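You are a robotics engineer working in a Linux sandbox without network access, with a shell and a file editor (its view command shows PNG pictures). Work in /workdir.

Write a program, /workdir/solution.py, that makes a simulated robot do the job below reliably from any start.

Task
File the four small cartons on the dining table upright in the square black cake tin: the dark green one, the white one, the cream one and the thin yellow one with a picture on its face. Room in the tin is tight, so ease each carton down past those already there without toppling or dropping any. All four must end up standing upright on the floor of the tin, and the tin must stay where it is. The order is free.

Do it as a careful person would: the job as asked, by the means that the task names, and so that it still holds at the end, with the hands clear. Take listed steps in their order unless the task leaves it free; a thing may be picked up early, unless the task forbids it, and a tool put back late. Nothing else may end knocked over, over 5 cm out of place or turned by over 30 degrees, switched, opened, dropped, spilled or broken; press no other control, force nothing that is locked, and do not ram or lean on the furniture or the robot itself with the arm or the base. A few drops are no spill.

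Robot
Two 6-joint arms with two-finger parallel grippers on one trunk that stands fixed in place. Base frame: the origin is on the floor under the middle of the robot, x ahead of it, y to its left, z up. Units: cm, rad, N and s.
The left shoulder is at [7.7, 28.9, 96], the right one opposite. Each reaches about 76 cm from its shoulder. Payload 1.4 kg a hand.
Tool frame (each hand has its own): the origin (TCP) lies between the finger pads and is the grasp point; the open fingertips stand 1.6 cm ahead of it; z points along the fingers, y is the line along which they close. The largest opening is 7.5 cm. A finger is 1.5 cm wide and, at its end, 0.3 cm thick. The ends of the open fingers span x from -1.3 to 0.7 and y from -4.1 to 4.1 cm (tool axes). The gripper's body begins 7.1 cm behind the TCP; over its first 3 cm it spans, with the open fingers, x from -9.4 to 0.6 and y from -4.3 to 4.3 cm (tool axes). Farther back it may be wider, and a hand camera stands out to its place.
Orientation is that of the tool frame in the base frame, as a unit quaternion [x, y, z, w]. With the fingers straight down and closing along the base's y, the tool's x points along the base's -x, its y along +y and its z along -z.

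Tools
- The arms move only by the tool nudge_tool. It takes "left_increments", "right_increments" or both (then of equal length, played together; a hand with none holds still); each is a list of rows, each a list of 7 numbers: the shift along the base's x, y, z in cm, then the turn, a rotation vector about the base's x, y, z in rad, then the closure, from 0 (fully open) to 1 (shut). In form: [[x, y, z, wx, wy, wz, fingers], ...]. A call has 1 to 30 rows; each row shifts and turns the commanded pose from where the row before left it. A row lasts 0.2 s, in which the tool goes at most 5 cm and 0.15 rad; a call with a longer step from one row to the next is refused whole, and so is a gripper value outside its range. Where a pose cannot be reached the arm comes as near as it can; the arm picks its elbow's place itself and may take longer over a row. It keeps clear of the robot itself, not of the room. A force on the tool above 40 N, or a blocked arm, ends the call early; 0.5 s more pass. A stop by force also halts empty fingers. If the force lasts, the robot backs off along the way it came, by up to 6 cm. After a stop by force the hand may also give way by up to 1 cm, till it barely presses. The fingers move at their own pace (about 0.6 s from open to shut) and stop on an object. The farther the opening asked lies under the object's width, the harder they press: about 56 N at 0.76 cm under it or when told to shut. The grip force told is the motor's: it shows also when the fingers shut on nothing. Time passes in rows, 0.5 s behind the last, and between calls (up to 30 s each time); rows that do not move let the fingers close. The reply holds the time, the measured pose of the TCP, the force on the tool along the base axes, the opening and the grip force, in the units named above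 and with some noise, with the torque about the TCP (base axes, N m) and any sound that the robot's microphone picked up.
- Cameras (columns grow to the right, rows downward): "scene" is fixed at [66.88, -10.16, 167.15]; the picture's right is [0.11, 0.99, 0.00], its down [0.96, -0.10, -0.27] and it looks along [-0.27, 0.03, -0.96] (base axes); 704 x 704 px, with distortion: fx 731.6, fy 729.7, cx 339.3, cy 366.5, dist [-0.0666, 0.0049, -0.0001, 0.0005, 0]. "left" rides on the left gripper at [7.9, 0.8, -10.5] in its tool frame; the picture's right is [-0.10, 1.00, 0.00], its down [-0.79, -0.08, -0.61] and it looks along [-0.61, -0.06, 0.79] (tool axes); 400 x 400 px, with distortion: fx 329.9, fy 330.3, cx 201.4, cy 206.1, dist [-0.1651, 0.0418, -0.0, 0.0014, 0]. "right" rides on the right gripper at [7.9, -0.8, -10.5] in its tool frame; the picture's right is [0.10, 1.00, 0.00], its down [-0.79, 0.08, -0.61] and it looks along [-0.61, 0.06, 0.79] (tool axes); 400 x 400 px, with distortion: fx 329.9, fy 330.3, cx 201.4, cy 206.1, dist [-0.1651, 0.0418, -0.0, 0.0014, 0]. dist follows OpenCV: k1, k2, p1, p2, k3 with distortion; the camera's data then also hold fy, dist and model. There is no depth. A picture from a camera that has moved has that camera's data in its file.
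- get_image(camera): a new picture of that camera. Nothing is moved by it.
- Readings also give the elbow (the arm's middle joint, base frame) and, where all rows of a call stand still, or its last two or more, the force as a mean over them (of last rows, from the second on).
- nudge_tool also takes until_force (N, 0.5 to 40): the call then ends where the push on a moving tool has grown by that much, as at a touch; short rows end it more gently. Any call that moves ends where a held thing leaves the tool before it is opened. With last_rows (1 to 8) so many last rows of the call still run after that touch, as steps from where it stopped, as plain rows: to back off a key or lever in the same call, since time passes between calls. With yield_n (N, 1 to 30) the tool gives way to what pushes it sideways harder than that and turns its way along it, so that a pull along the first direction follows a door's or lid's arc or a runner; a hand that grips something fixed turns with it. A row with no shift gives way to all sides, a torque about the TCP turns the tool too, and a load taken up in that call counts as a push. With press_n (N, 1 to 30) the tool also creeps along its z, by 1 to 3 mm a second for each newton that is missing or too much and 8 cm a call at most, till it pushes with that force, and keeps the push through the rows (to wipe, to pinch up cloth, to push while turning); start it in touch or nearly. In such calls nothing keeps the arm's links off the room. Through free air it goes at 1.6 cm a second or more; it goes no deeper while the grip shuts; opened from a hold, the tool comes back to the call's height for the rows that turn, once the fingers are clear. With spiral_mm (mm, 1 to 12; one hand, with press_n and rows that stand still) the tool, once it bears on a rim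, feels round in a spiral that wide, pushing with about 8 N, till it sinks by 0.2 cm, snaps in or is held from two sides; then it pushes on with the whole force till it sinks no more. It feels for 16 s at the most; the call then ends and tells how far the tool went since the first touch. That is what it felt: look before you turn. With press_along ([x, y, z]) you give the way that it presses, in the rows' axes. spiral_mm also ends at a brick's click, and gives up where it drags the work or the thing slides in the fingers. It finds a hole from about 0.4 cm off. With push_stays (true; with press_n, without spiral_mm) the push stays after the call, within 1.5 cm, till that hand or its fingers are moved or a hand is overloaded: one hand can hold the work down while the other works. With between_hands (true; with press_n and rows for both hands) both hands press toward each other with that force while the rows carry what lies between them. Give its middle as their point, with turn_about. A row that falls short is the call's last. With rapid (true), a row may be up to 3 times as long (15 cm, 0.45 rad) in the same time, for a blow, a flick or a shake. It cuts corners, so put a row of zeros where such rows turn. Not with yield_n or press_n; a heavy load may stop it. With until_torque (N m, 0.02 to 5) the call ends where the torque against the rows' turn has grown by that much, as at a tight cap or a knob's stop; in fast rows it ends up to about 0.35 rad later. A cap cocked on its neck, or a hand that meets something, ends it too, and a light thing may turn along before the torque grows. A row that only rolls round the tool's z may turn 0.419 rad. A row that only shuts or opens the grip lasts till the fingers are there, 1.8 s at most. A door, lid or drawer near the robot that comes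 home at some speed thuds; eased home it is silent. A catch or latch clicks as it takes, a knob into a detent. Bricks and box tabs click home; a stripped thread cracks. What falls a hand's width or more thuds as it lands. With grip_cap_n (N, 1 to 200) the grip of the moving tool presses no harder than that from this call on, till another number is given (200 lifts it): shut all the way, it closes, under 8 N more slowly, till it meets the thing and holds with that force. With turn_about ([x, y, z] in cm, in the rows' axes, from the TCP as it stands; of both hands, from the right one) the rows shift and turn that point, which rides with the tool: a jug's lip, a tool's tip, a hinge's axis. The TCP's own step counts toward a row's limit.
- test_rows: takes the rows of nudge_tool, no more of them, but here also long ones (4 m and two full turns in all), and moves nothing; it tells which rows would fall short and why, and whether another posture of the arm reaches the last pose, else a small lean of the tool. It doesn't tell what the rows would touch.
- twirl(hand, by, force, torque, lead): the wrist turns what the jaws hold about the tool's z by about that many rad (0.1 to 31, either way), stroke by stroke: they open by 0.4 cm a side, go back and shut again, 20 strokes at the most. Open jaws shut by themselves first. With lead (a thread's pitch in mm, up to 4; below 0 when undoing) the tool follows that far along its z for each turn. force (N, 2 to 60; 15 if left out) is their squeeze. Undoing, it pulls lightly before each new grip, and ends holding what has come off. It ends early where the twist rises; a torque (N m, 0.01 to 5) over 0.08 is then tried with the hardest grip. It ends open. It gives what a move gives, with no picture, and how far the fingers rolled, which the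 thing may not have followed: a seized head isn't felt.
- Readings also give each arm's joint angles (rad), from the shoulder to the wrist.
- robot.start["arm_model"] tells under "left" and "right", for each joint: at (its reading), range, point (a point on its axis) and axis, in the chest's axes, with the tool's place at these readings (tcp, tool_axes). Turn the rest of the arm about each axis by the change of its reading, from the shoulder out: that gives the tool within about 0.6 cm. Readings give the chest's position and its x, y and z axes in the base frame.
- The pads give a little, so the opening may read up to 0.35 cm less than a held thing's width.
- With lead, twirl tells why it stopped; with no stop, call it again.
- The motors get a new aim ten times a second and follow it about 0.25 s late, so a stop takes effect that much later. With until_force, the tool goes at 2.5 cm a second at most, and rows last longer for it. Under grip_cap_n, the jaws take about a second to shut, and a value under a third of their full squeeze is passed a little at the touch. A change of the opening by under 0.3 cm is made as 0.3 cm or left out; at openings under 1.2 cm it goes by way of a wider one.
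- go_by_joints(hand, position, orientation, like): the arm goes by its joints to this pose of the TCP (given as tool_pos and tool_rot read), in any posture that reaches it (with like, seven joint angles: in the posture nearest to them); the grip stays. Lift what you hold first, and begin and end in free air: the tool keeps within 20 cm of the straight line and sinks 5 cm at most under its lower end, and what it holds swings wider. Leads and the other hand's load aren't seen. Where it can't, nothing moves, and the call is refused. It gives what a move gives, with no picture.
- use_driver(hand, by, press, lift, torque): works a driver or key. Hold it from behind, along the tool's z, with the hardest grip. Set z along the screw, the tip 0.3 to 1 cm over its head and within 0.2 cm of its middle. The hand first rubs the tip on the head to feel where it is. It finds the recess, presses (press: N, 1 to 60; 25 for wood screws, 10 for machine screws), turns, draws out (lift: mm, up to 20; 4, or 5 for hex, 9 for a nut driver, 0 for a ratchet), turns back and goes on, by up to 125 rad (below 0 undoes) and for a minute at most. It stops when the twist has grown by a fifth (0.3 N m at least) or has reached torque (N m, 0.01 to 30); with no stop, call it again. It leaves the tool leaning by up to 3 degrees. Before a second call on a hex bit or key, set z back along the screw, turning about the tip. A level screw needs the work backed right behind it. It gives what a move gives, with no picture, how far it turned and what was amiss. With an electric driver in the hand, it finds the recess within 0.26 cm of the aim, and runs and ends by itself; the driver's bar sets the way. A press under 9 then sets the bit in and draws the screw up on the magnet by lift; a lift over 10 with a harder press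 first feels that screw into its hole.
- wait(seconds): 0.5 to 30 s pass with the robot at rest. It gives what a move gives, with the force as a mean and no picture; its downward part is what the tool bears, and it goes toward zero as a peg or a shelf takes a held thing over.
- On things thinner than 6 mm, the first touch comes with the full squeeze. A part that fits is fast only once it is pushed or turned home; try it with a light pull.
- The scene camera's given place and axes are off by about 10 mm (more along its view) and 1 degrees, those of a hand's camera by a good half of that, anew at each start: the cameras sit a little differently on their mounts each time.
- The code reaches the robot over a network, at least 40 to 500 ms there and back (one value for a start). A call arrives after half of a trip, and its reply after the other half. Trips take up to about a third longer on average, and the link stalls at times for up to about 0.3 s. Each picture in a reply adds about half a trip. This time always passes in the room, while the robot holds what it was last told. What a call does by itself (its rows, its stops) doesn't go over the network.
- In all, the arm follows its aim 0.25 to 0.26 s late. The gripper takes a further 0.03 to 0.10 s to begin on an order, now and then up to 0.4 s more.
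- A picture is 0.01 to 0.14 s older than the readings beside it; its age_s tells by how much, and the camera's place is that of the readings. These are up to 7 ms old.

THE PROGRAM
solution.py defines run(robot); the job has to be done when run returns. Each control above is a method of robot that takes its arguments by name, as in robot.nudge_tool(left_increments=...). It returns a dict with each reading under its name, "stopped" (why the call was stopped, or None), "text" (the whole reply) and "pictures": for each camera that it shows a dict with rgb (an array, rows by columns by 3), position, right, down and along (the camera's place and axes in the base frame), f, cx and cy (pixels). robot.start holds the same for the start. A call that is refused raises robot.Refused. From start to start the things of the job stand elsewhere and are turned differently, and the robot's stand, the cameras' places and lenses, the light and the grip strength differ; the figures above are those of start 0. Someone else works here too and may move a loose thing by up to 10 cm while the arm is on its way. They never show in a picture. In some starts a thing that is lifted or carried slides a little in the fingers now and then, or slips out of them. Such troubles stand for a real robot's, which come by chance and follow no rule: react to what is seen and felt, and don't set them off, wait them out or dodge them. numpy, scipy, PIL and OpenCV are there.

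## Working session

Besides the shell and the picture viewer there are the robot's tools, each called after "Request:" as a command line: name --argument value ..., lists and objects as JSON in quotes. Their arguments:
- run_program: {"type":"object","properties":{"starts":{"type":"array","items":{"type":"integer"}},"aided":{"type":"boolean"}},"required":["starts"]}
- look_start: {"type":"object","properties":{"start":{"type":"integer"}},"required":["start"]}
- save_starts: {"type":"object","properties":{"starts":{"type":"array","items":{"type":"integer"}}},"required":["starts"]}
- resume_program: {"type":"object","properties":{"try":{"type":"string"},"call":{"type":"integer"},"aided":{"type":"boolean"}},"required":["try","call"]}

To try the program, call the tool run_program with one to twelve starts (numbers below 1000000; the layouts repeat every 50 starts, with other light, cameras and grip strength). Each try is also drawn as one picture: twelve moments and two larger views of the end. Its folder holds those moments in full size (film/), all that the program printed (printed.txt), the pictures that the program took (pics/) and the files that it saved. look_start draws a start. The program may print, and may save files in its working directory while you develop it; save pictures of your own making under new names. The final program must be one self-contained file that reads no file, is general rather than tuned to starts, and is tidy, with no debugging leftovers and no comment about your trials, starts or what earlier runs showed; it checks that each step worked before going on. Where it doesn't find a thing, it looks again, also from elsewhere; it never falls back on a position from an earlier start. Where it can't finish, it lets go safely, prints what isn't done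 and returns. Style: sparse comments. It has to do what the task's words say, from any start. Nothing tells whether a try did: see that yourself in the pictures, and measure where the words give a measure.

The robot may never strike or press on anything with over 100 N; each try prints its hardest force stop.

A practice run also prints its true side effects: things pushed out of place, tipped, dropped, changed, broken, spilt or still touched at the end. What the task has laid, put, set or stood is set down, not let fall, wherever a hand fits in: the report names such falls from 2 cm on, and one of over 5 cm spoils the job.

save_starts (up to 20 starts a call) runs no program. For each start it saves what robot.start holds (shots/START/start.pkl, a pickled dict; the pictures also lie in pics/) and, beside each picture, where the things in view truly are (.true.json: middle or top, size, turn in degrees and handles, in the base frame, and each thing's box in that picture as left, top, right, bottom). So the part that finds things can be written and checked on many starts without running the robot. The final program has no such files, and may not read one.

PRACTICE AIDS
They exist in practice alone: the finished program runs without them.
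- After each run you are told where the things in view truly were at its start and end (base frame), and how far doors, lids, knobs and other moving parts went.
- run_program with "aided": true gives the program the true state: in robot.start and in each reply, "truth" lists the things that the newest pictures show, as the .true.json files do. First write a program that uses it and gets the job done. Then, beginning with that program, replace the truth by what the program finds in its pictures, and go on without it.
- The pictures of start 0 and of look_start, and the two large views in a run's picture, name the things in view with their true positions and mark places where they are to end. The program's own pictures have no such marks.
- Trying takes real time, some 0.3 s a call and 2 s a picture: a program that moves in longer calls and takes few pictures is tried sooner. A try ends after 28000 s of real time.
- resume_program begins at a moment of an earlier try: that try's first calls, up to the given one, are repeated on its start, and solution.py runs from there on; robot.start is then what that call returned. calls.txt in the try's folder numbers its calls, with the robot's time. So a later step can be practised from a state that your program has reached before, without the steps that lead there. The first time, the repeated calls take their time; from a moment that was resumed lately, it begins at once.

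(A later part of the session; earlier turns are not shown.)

View /workdir/view/m0.png

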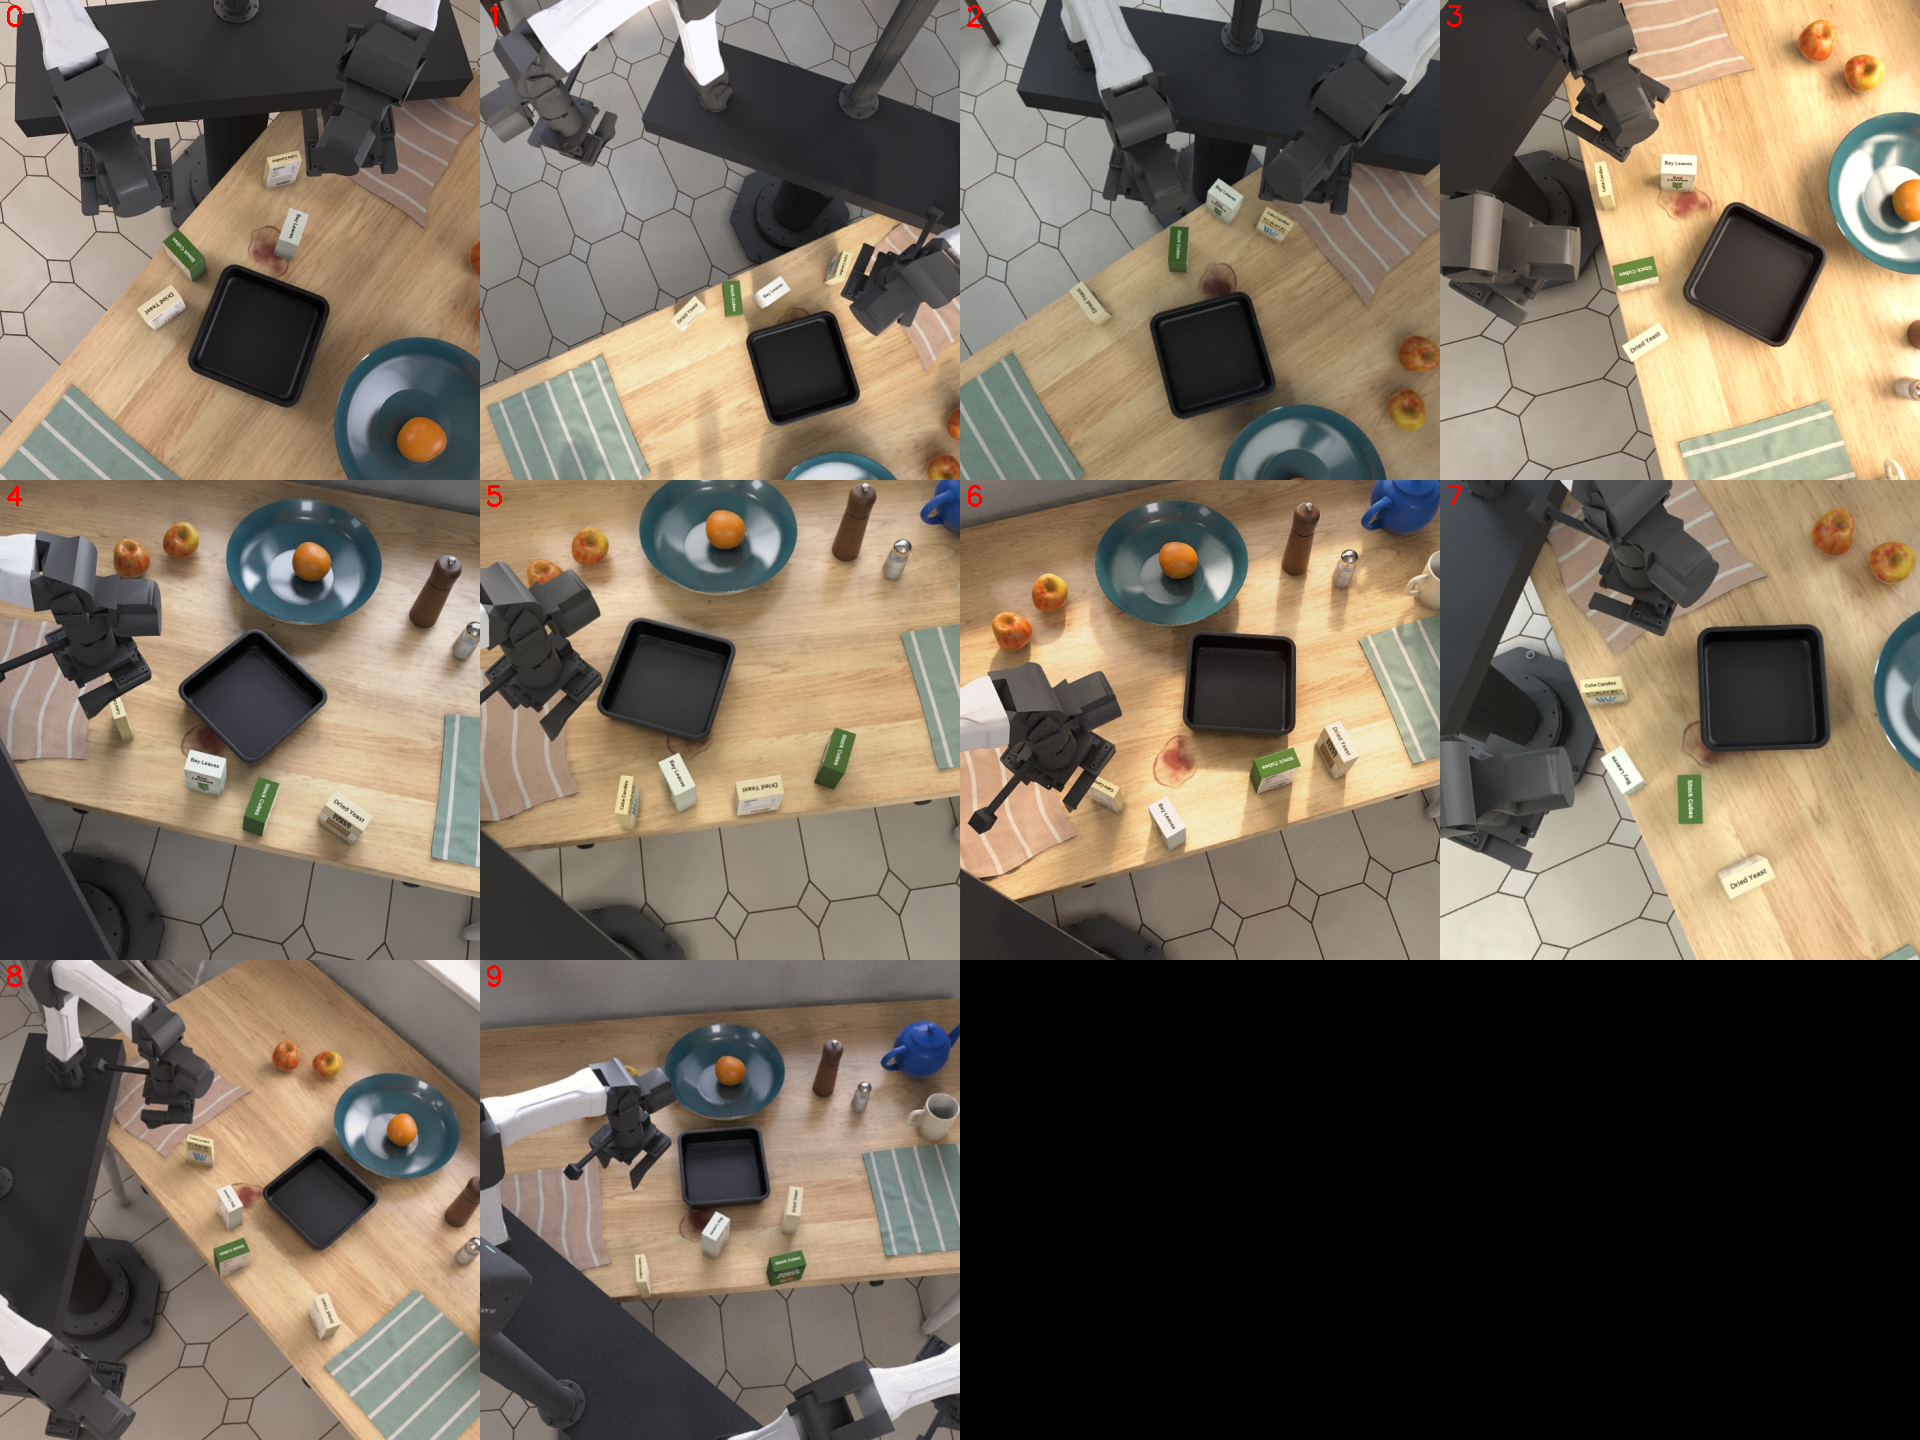

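View /workdir/view/m1.png

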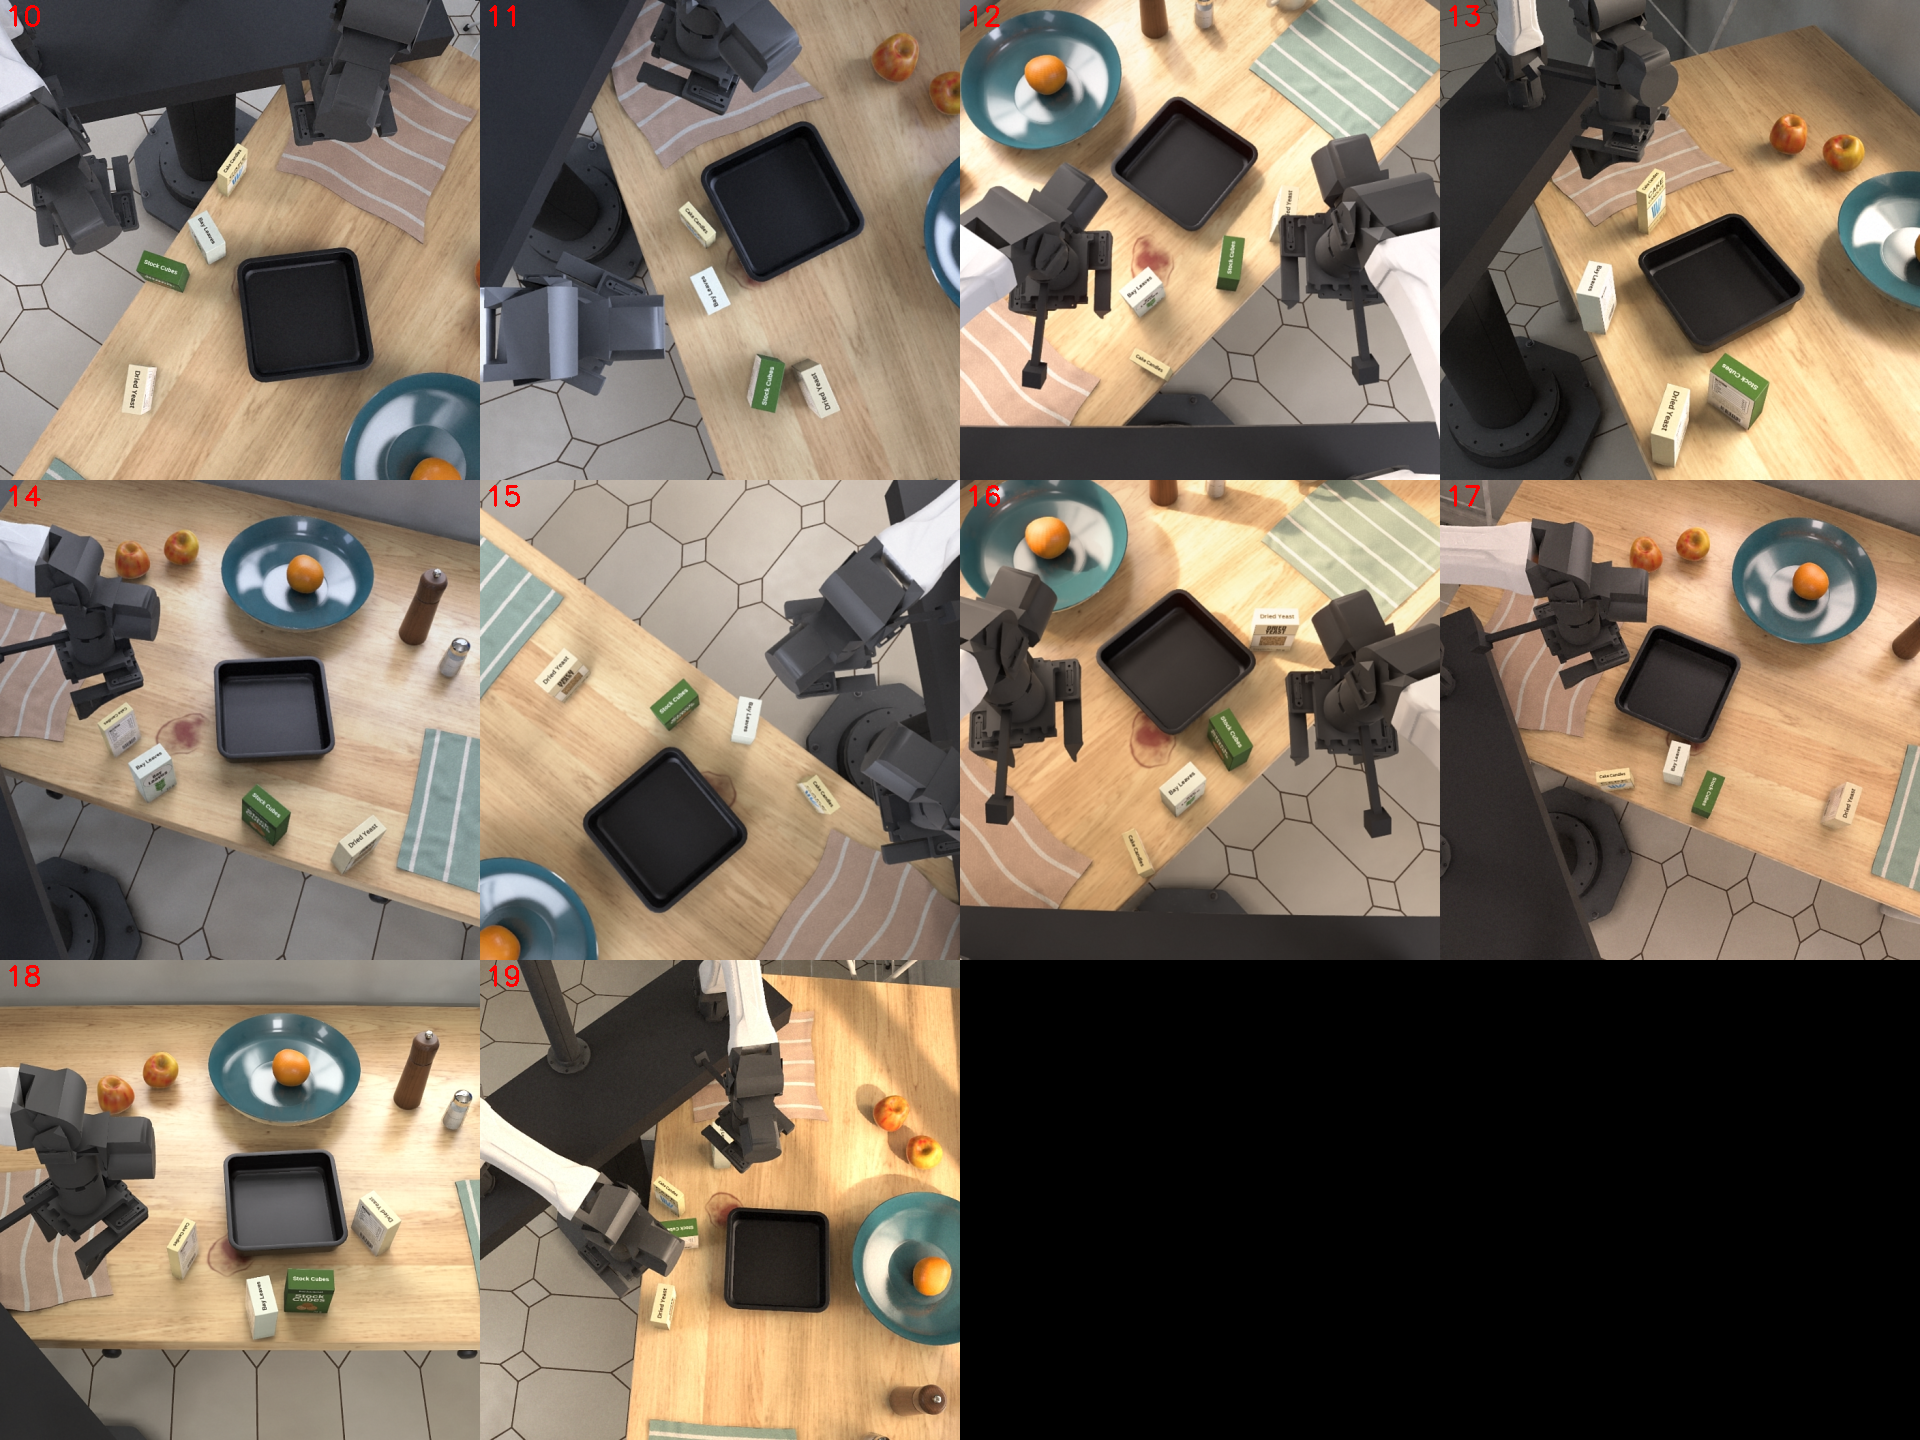

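View /workdir/view/m2.png

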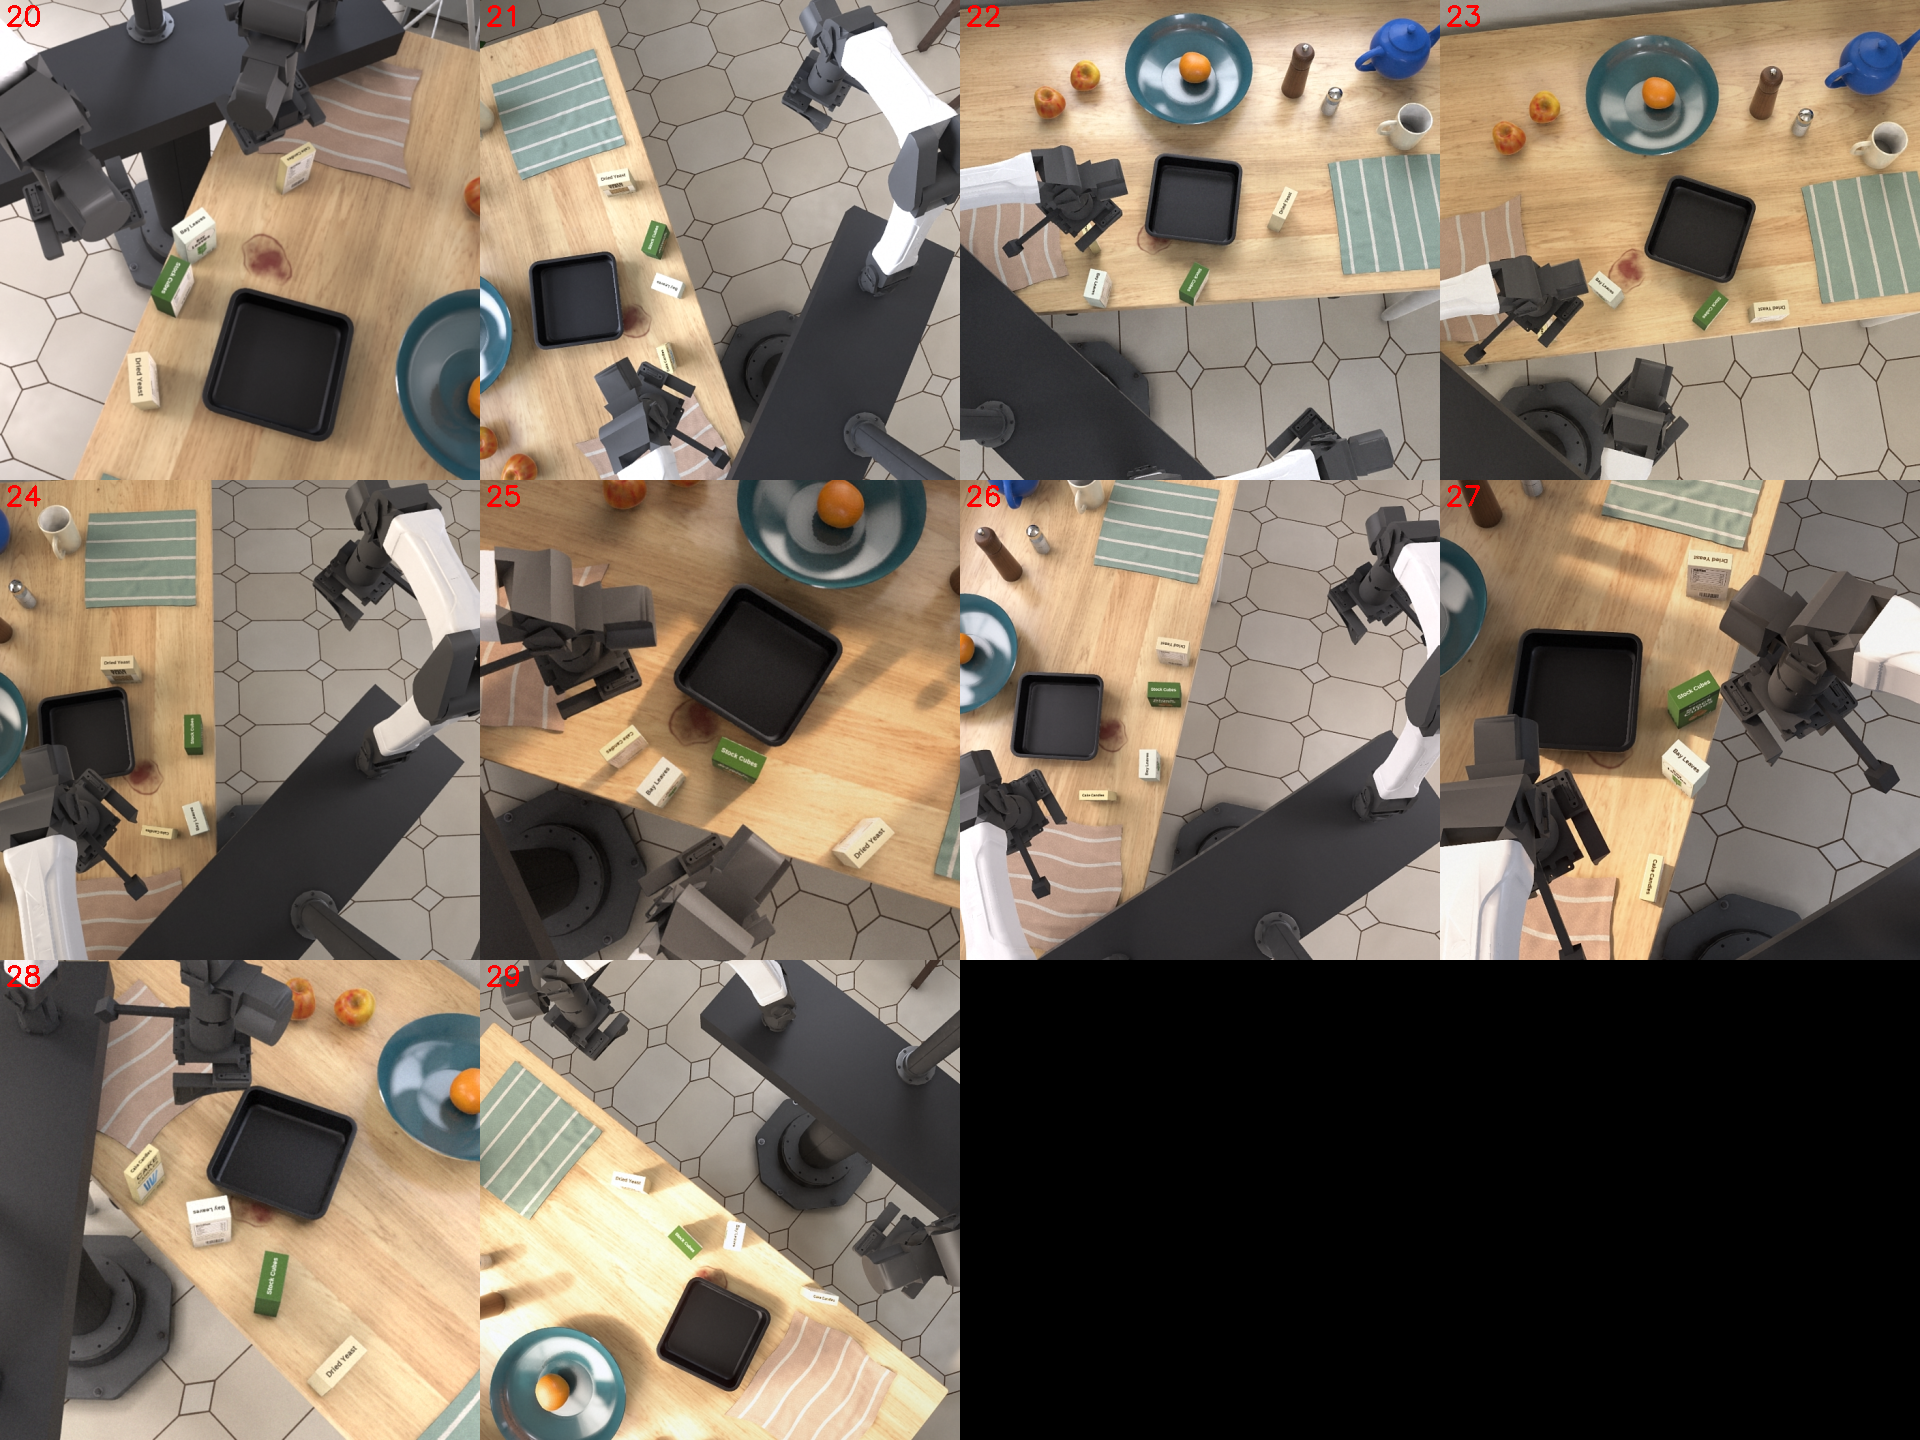

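```bash
cd /workdir; cat shots/29/pics/000_scene.true.json; echo; python3 -c "
import pickle
for i in range(40):
    s=pickle.load(open(f'shots/{i}/start.pkl','rb'))
    p=s['pictures']
    print(i,s['left_tool_rot'],s['right_tool_rot'],p['left']['f'],p['left']['dist'],p['left']['rgb'].shape, s['left_grip_width'])
"
```

```text
{"time_s": 0.0, "things": [{"name": "box of stock cubes", "centre": [56.6, -14.5, 80.5], "size": [7.0, 3.5, 9.0], "yaw": 84.0, "tilt": 0, "foot_top_z": [76.0, 85.0], "box": [275, 389, 327, 440]}, {"name": "cake tin1", "top": [68.4, 2.9, 76.4], "size": [17.6, 17.6], "yaw": -77.0}, {"name": "box of bay leaves", "centre": [48.9, -7.2, 81.0], "size": [6.0, 3.5, 10.0], "yaw": 29.0, "tilt": 0, "foot_top_z": [76.0, 86.0], "box": [357, 382, 390, 428]}, {"name": "box of dried yeast", "centre": [54.0, -32.0, 80.7], "size": [7.0, 3.0, 9.5], "yaw": 118.0, "tilt": 0, "foot_top_z": [76.0, 85.5], "box": [192, 309, 252, 345]}, {"name": "box of cake candles", "centre": [47.3, 15.3, 81.0], "size": [6.0, 2.0, 10.0], "yaw": 117.0, "tilt": 0, "foot_top_z": [76.0, 86.0], "box": [469, 477, 526, 507]}, {"name": "napkin", "centre": [62.9, -59.8, 76.1], "corners": [[49.1, -46.1, 76.6], [49.1, -73.9, 76.1], [76.8, -73.5, 76.1], [75.8, -46.0, 76.2]], "top_z": 76.6, "own_corners": [[76.8, -73.5, 76.1], [75.8, -46.0, 76.2], [49.1, -46.1, 76.6], [49.1, -73.9, 76.1]], "lies_open": 0.99, "box": [-37, 145, 181, 381]}]}
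0 [0.002, 1.0, -0.005, 0.002] [0.0, 1.0, 0.004, 0.001] 329.9 [-0.1651  0.0418 -0.      0.0014  0.    ] (400, 400, 3) 7.49
1 [0.001, 1.0, -0.003, 0.009] [0.002, 1.0, -0.005, -0.002] 329.9 [-0.1651  0.0418 -0.      0.0014  0.    ] (400, 400, 3) 7.49
2 [0.0, 1.0, 0.006, -0.003] [-0.001, 1.0, 0.004, 0.0] 329.9 [-0.1651  0.0418 -0.      0.0014  0.    ] (400, 400, 3) 7.5
3 [0.002, 1.0, -0.003, -0.002] [-0.001, 1.0, 0.006, 0.003] 329.9 [-0.1651  0.0418 -0.      0.0014  0.    ] (400, 400, 3) 7.5
4 [0.002, 1.0, -0.004, 0.001] [0.002, 1.0, -0.006, 0.002] 329.9 [-0.1651  0.0418 -0.      0.0014  0.    ] (400, 400, 3) 7.5
5 [0.0, 1.0, 0.001, 0.002] [0.004, 1.0, -0.007, -0.001] 329.9 [-0.1651  0.0418 -0.      0.0014  0.    ] (400, 400, 3) 7.49
6 [-0.001, 1.0, 0.002, 0.003] [0.003, 1.0, -0.006, -0.003] 329.9 [-0.1651  0.0418 -0.      0.0014  0.    ] (400, 400, 3) 7.49
7 [0.0, 1.0, 0.005, -0.004] [0.002, 1.0, 0.002, 0.0] 329.9 [-0.1651  0.0418 -0.      0.0014  0.    ] (400, 400, 3) 7.5
8 [0.001, 1.0, -0.004, 0.0] [0.002, 1.0, -0.006, -0.001] 329.9 [-0.1651  0.0418 -0.      0.0014  0.    ] (400, 400, 3) 7.5
9 [0.0, 1.0, -0.004, 0.0] [0.001, 1.0, -0.007, 0.002] 329.9 [-0.1651  0.0418 -0.      0.0014  0.    ] (400, 400, 3) 7.49
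10 [0.003, 1.0, 0.003, 0.002] [0.001, 1.0, 0.004, 0.0] 329.9 [-0.1651  0.0418 -0.      0.0014  0.    ] (400, 400, 3) 7.51
11 [0.001, 1.0, 0.001, 0.005] [0.001, 1.0, 0.004, 0.001] 329.9 [-0.1651  0.0418 -0.      0.0014  0.    ] (400, 400, 3) 7.49
12 [0.002, 1.0, -0.004, 0.0] [0.0, 1.0, 0.004, -0.002] 329.9 [-0.1651  0.0418 -0.      0.0014  0.    ] (400, 400, 3) 7.49
13 [0.003, 1.0, 0.0, -0.007] [0.002, 1.0, -0.004, -0.003] 329.9 [-0.1651  0.0418 -0.      0.0014  0.    ] (400, 400, 3) 7.5
14 [0.003, 1.0, -0.006, 0.002] [0.0, 1.0, -0.006, -0.001] 329.9 [-0.1651  0.0418 -0.      0.0014  0.    ] (400, 400, 3) 7.5
15 [0.002, 1.0, -0.004, -0.001] [-0.001, 1.0, 0.006, 0.001] 329.9 [-0.1651  0.0418 -0.      0.0014  0.    ] (400, 400, 3) 7.5
16 [0.0, 1.0, 0.002, 0.002] [-0.001, 1.0, 0.002, 0.0] 329.9 [-0.1651  0.0418 -0.      0.0014  0.    ] (400, 400, 3) 7.51
17 [0.0, 1.0, -0.007, 0.004] [0.002, 1.0, -0.005, 0.0] 329.9 [-0.1651  0.0418 -0.      0.0014  0.    ] (400, 400, 3) 7.49
18 [0.002, 1.0, -0.004, -0.001] [0.003, 1.0, -0.007, -0.001] 329.9 [-0.1651  0.0418 -0.      0.0014  0.    ] (400, 400, 3) 7.5
19 [0.0, 1.0, 0.001, 0.004] [-0.001, 1.0, 0.002, 0.0] 329.9 [-0.1651  0.0418 -0.      0.0014  0.    ] (400, 400, 3) 7.49
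20 [0.002, 1.0, -0.002, 0.004] [-0.001, 1.0, 0.004, 0.001] 329.9 [-0.1651  0.0418 -0.      0.0014  0.    ] (400, 400, 3) 7.5
21 [0.002, 1.0, -0.004, 0.0] [0.002, 1.0, -0.006, 0.002] 329.9 [-0.1651  0.0418 -0.      0.0014  0.    ] (400, 400, 3) 7.5
22 [0.0, 1.0, 0.003, 0.004] [0.003, 1.0, -0.004, 0.002] 329.9 [-0.1651  0.0418 -0.      0.0014  0.    ] (400, 400, 3) 7.5
23 [0.001, 1.0, -0.006, 0.001] [0.0, 1.0, 0.004, -0.001] 329.9 [-0.1651  0.0418 -0.      0.0014  0.    ] (400, 400, 3) 7.5
24 [0.003, 1.0, 0.001, 0.003] [0.003, 1.0, -0.006, -0.002] 329.9 [-0.1651  0.0418 -0.      0.0014  0.    ] (400, 400, 3) 7.5
25 [-0.001, 1.0, 0.002, 0.005] [0.0, 1.0, 0.004, 0.0] 329.9 [-0.1651  0.0418 -0.      0.0014  0.    ] (400, 400, 3) 7.49
26 [-0.001, 1.0, 0.001, 0.0] [0.001, 1.0, -0.007, 0.002] 329.9 [-0.1651  0.0418 -0.      0.0014  0.    ] (400, 400, 3) 7.5
27 [0.001, 1.0, 0.003, 0.002] [-0.001, 1.0, 0.004, 0.0] 329.9 [-0.1651  0.0418 -0.      0.0014  0.    ] (400, 400, 3) 7.5
28 [0.002, 1.0, -0.005, 0.0] [0.001, 1.0, -0.006, -0.001] 329.9 [-0.1651  0.0418 -0.      0.0014  0.    ] (400, 400, 3) 7.49
29 [0.001, 1.0, 0.002, 0.004] [0.001, 1.0, -0.007, 0.003] 329.9 [-0.1651  0.0418 -0.      0.0014  0.    ] (400, 400, 3) 7.5
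30 [0.0, 1.0, -0.001, 0.003] [0.0, 1.0, 0.003, -0.002] 329.9 [-0.1651  0.0418 -0.      0.0014  0.    ] (400, 400, 3) 7.49
31 [-0.001, 1.0, -0.001, 0.001] [-0.002, 1.0, 0.005, -0.001] 329.9 [-0.1651  0.0418 -0.      0.0014  0.    ] (400, 400, 3) 7.51
32 [0.0, 1.0, 0.003, 0.003] [-0.001, 1.0, 0.004, 0.001] 329.9 [-0.1651  0.0418 -0.      0.0014  0.    ] (400, 400, 3) 7.5
33 [0.001, 1.0, 0.0, 0.004] [0.001, 1.0, 0.005, 0.003] 329.9 [-0.1651  0.0418 -0.      0.0014  0.    ] (400, 400, 3) 7.49
34 [0.001, 1.0, -0.006, 0.0] [0.002, 1.0, -0.005, -0.001] 329.9 [-0.1651  0.0418 -0.      0.0014  0.    ] (400, 400, 3) 7.5
35 [-0.001, 1.0, 0.003, 0.002] [0.0, 1.0, 0.005, 0.003] 329.9 [-0.1651  0.0418 -0.      0.0014  0.    ] (400, 400, 3) 7.5
36 [0.002, 1.0, -0.004, -0.002] [-0.001, 1.0, 0.002, -0.002] 329.9 [-0.1651  0.0418 -0.      0.0014  0.    ] (400, 400, 3) 7.49
37 [0.002, 1.0, 0.001, 0.002] [0.002, 1.0, -0.007, 0.001] 329.9 [-0.1651  0.0418 -0.      0.0014  0.    ] (400, 400, 3) 7.5
38 [0.001, 1.0, -0.004, 0.0] [0.002, 1.0, -0.007, 0.002] 329.9 [-0.1651  0.0418 -0.      0.0014  0.    ] (400, 400, 3) 7.51
39 [-0.001, 1.0, 0.003, 0.002] [-0.001, 1.0, 0.003, -0.001] 329.9 [-0.1651  0.0418 -0.      0.0014  0.    ] (400, 400, 3) 7.5
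```

View /workdir/view/m3.png

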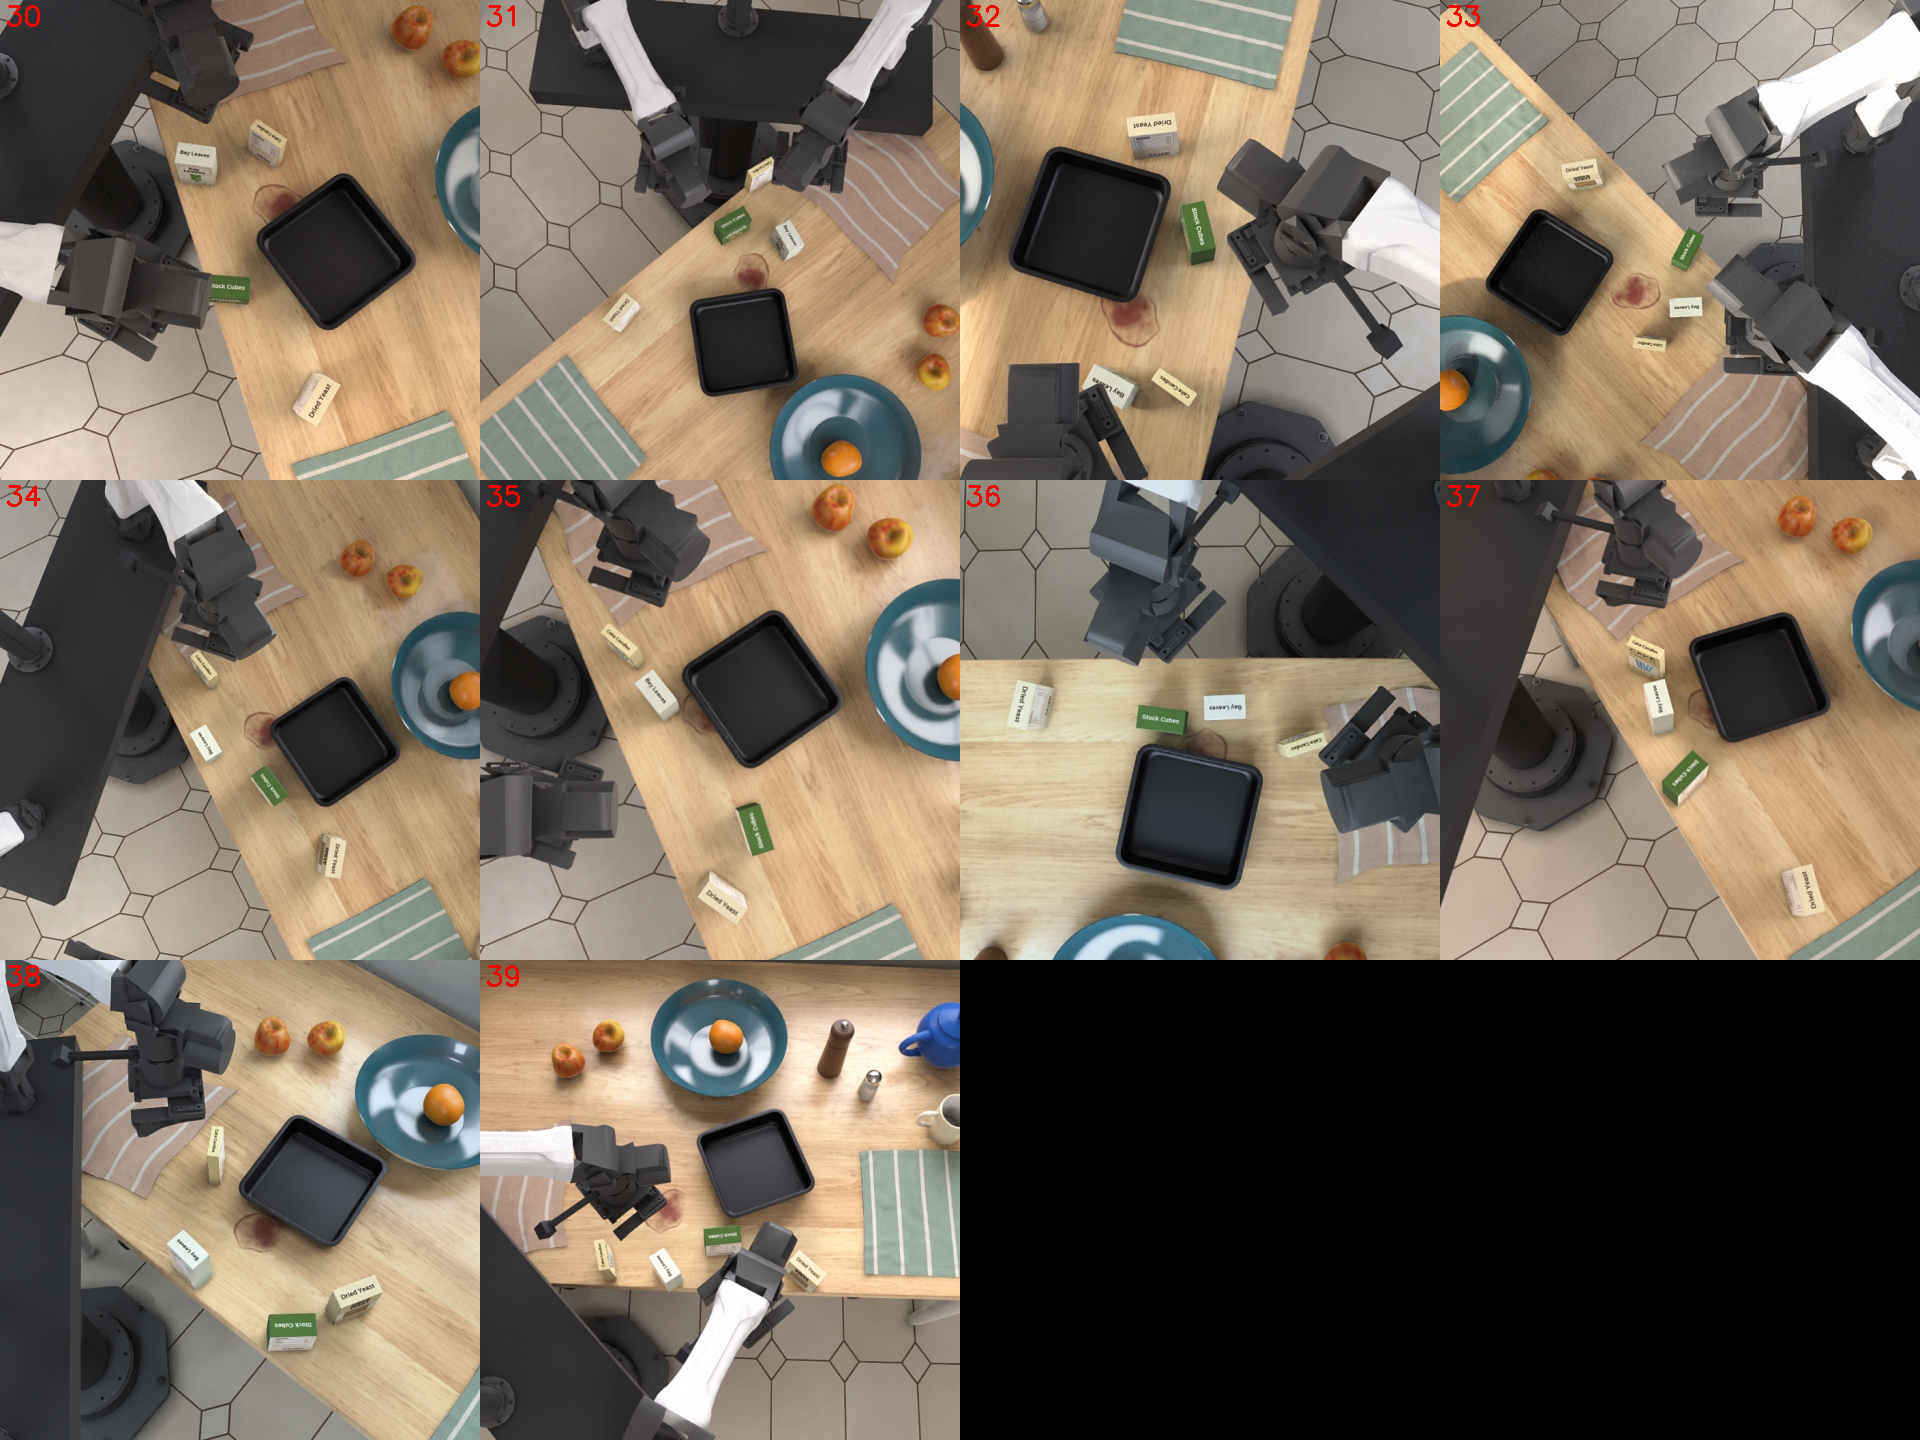

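```bash
cd /workdir; cat > /tmp/a.py <<'E'
import pickle,cv2,numpy as np
np.set_printoptions(precision=3,suppress=True,linewidth=150)
from scipy.spatial.transform import Rotation as Rot
def zero(m,q):
    at=np.array(m['at']);P=np.array(m['point']);A=np.array(m['axis'])
    P=P.copy();A=A.copy();t=np.array(m['tcp']);R=np.array(m['tool_axes']).T
    for i in range(7):
        if i==2: continue
        r=Rot.from_rotvec(A[i]*(q[i]-at[i])).as_matrix()
        for j in range(i+1,7):
            P[j]=P[i]+r@(P[j]-P[i]);A[j]=r@A[j]
        t=P[i]+r@(t-P[i]);R=r@R
    return P,A,t,R
for i in [0,1,5]:
    s=pickle.load(open(f'shots/{i}/start.pkl','rb'))
    for h in ['left','right']:
        P,A,t,R=zero(s['arm_model'][h],[0,0,0,np.pi/2,0,np.pi/2,0])
        if i==0: print(h);print(np.hstack([P,A]));print(t);print(R)
        else: print(h,P[[1,3,4,5,6]].ravel(),t)
ims=[]
for i in [0,2,3,19,25,29,7,16]:
    s=pickle.load(open(f'shots/{i}/start.pkl','rb'))
    ims.append(s['pictures']['left' if i not in(7,16) else 'right']['rgb'])
M=np.vstack([np.hstack(ims[:4]),np.hstack(ims[4:])])
cv2.imwrite('view/a.png',M[:,:,::-1])
E
python3 /tmp/a.py
```

```text
left
[[ 6.    30.    -4.09   0.     0.    -1.   ]
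 [ 7.997 29.998 -0.    -0.     1.     0.   ]
 [ 7.997 29.998 -0.     0.     0.     0.   ]
 [ 7.995 29.995 26.405 -0.     1.     0.   ]
 [32.503 29.998 32.403 -0.     1.     0.   ]
 [39.896 30.004 36.352 -0.     0.     1.   ]
 [43.433 29.997 32.399 -1.    -0.    -0.   ]]
[56.53  30.005 27.999]
[[ 0. -0.  1.]
 [-0.  1.  0.]
 [-1. -0.  0.]]
right
[[  6.    -30.     -4.09    0.      0.      1.   ]
 [  8.    -29.999   0.      0.      1.      0.   ]
 [  8.    -29.999   0.      0.      0.      0.   ]
 [  8.    -30.     26.402   0.      1.      0.   ]
 [ 32.505 -29.996  32.403   0.      1.      0.   ]
 [ 39.911 -30.007  36.349  -0.      0.     -1.   ]
 [ 43.436 -30.003  32.398   1.      0.     -0.   ]]
[ 56.539 -30.006  27.998]
[[-0. -0.  1.]
 [-0.  1.  0.]
 [-1. -0. -0.]]
left [ 7.998 29.992  0.     7.997 30.    26.402 32.503 29.999 32.406 39.904 30.008 36.352 43.435 30.006 32.401] [56.532 30.005 27.999]
right [  8.    -29.993   0.      8.005 -29.996  26.396  32.496 -29.995  32.397  39.896 -29.998  36.352  43.426 -29.997  32.404] [ 56.521 -29.996  27.997]
left [ 8.003 29.999  0.     8.    30.    26.396 32.495 29.995 32.402 39.896 30.006 36.355 43.425 30.006 32.399] [56.531 30.001 28.007]
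right [  7.999 -29.999   0.      7.996 -30.     26.398  32.5   -29.993  32.399  39.9   -30.001  36.344  43.431 -29.999  32.396] [ 56.53  -30.005  27.992]
```

View /workdir/view/a.png

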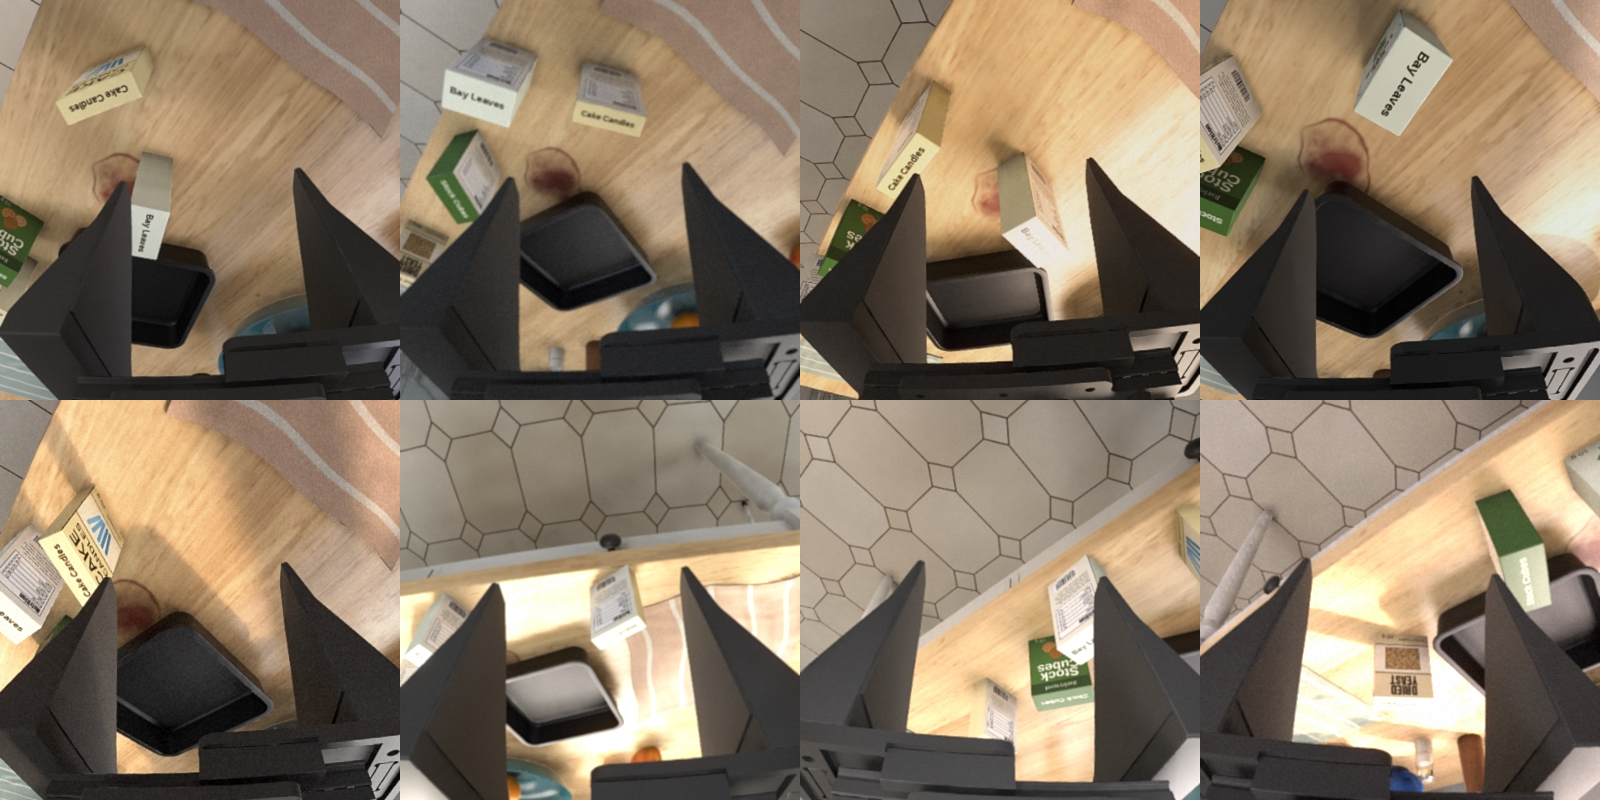

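```bash
mkdir -p /workdir/dev; cd /workdir/dev; cat > kin.py <<'E'
import numpy as np
SIDE={'left':-1,'right':1}
LO=np.array([-2.583,-1.536,0.035,-1.536,0.035,-2.059]);HI=np.array([3.019,2.059,3.054,1.536,3.107,2.059])
L1=26.4;L2=np.hypot(24.5,6.0);BEND=np.arctan2(6.0,24.5)
def ik(hand,p,R):
    s=SIDE[hand]
    w=p-16.63*R[...,2]-4.4*R[...,0]-np.array([6,-30*s,96.])
    yaw=np.arctan2(w[...,1],w[...,0]);c,n=np.cos(yaw),np.sin(yaw)
    z=R[...,2];zr=c*z[...,0]+n*z[...,1];zt=-n*z[...,0]+c*z[...,1]
    pitch=np.arctan2(-z[...,2],zr);side=np.arcsin(np.clip(zt,-1,1))
    cp,sp=np.cos(pitch),np.sin(pitch)
    up=np.stack([c*sp,n*sp,cp],-1)
    roll=np.arctan2((R[...,1]*up).sum(-1),-(R[...,0]*up).sum(-1))
    r=np.hypot(w[...,0],w[...,1])-2-7.4*cp;h=w[...,2]+7.4*sp
    d=np.hypot(r,h)
    a=np.arccos(np.clip((L1**2+d*d-L2**2)/(2*L1*d),-1,1))
    e=np.arccos(np.clip((d*d-L1**2-L2**2)/(2*L1*L2),-1,1))
    q1=np.arctan2(r,h)-a;q3=e+BEND
    q=np.stack([s*yaw,q1,q3,pitch-q1-q3+np.pi/2,np.pi/2-s*side,s*roll],-1)
    return q,L1+L2-d
def tool(psi,phi):
    psi,phi=np.broadcast_arrays(psi,phi)
    c,s,cp,sp=np.cos(psi),np.sin(psi),np.cos(phi),np.sin(phi)
    z=np.stack([c*sp,s*sp,-cp],-1);y=np.stack([-s,c,0*c],-1)
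    return np.stack([np.cross(y,z),y,z],-1)
def ok(hand,p,R,m=0.06,slack=0.8):
    q,sl=ik(hand,p,R)
    return (sl>slack)&(q>LO+m).all(-1)&(q<HI-m).all(-1)
E
cat > /tmp/a.py <<'E'
import sys;sys.path.insert(0,'/workdir/dev')
from kin import *
import pickle
from scipy.spatial.transform import Rotation as Rot
np.set_printoptions(precision=3,suppress=True,linewidth=200)
for i in [0,1]:
    s=pickle.load(open(f'/workdir/shots/{i}/start.pkl','rb'))
    for h in ['left','right']:
        print(ik(h,np.array(s[h+'_tool_pos']),Rot.from_quat(s[h+'_tool_rot']).as_matrix())[0],s[h+'_joint angles'])
print('max r for psi (cols) phi(rows); ok at z=84 and z=90')
psis=np.arange(0,181,15)
print('    ',psis)
for phi in range(-40,91,10):
    row=[]
    for psi in psis:
        r=np.arange(15,85,0.5);R=np.broadcast_to(tool(np.radians(psi),np.radians(phi)),(len(r),3,3))
        g=np.ones(len(r),bool)
        for z in(84,90):
            p=np.stack([6+r,-30+0*r,z+0*r],-1);g&=ok('right',p,R)
        row.append(f'{r[g].min():.0f}-{r[g].max():.0f}' if g.any() else '  -  ')
    print(f'{phi:4d}',' '.join(row))
E
python3 /tmp/a.py
```

```text
[0.571 0.318 1.461 1.354 1.565 0.567] [0.571, 0.318, 0.0, 1.461, 1.354, 1.564, 0.567]
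[0.284 0.233 1.596 1.309 1.564 0.284] [0.283, 0.232, 0.0, 1.595, 1.309, 1.564, 0.283]
[0.549 0.28  1.612 1.231 1.575 0.547] [0.55, 0.281, 0.0, 1.611, 1.232, 1.574, 0.546]
[-0.585  0.09   1.658  1.391  1.581 -0.581] [-0.586, 0.089, 0.0, 1.658, 1.391, 1.581, -0.583]
max r for psi (cols) phi(rows); ok at z=84 and z=90
     [  0  15  30  45  60  75  90 105 120 135 150 165 180]
 -40 15-18 15-18 15-20 15-23 15-28 15-36 15-46 15-53 15-58 15-30   -     -     -  
 -30 15-24 15-24 15-26 15-30 15-34 15-40 15-47 15-52 15-57 15-28   -     -     -  
 -20 15-31 15-32 15-33 15-36 15-39 15-44 15-48 15-52 15-56 15-24 15-15   -     -  
 -10 15-38 15-38 15-40 15-41 15-43 15-46 15-48 15-51 15-54 15-18   -     -     -  
   0 15-44 15-44 15-45 15-46 15-46 15-48 15-48 15-50 15-42   -     -     -     -  
  10 15-49 15-49 15-49 15-49 15-49 15-49 15-48 15-48   -     -     -     -     -  
  20 15-54 15-53 15-53 15-52 15-51 15-50 15-48 15-46   -     -     -     -     -  
  30 15-58 15-58 15-56 15-55 15-54 15-51 15-48 37-42   -     -     -     -     -  
  40 18-62 17-62 15-60 15-58 15-56 15-52 21-46   -     -     -     -     -     -  
  50 25-66 24-66 20-64 15-62 15-58 18-52 34-43   -     -     -     -     -     -  
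  60 30-70 29-70 26-68 15-64 18-60 26-53   -     -     -     -     -     -     -  
  70 34-74 32-72 30-70 18-68 22-62 34-53   -     -     -     -     -     -     -  
  80 44-76 43-74 38-72 20-70 28-65   -     -     -     -     -     -     -     -  
  90 56-76 54-76 52-73 48-70 44-66   -     -     -     -     -     -     -     -  
```

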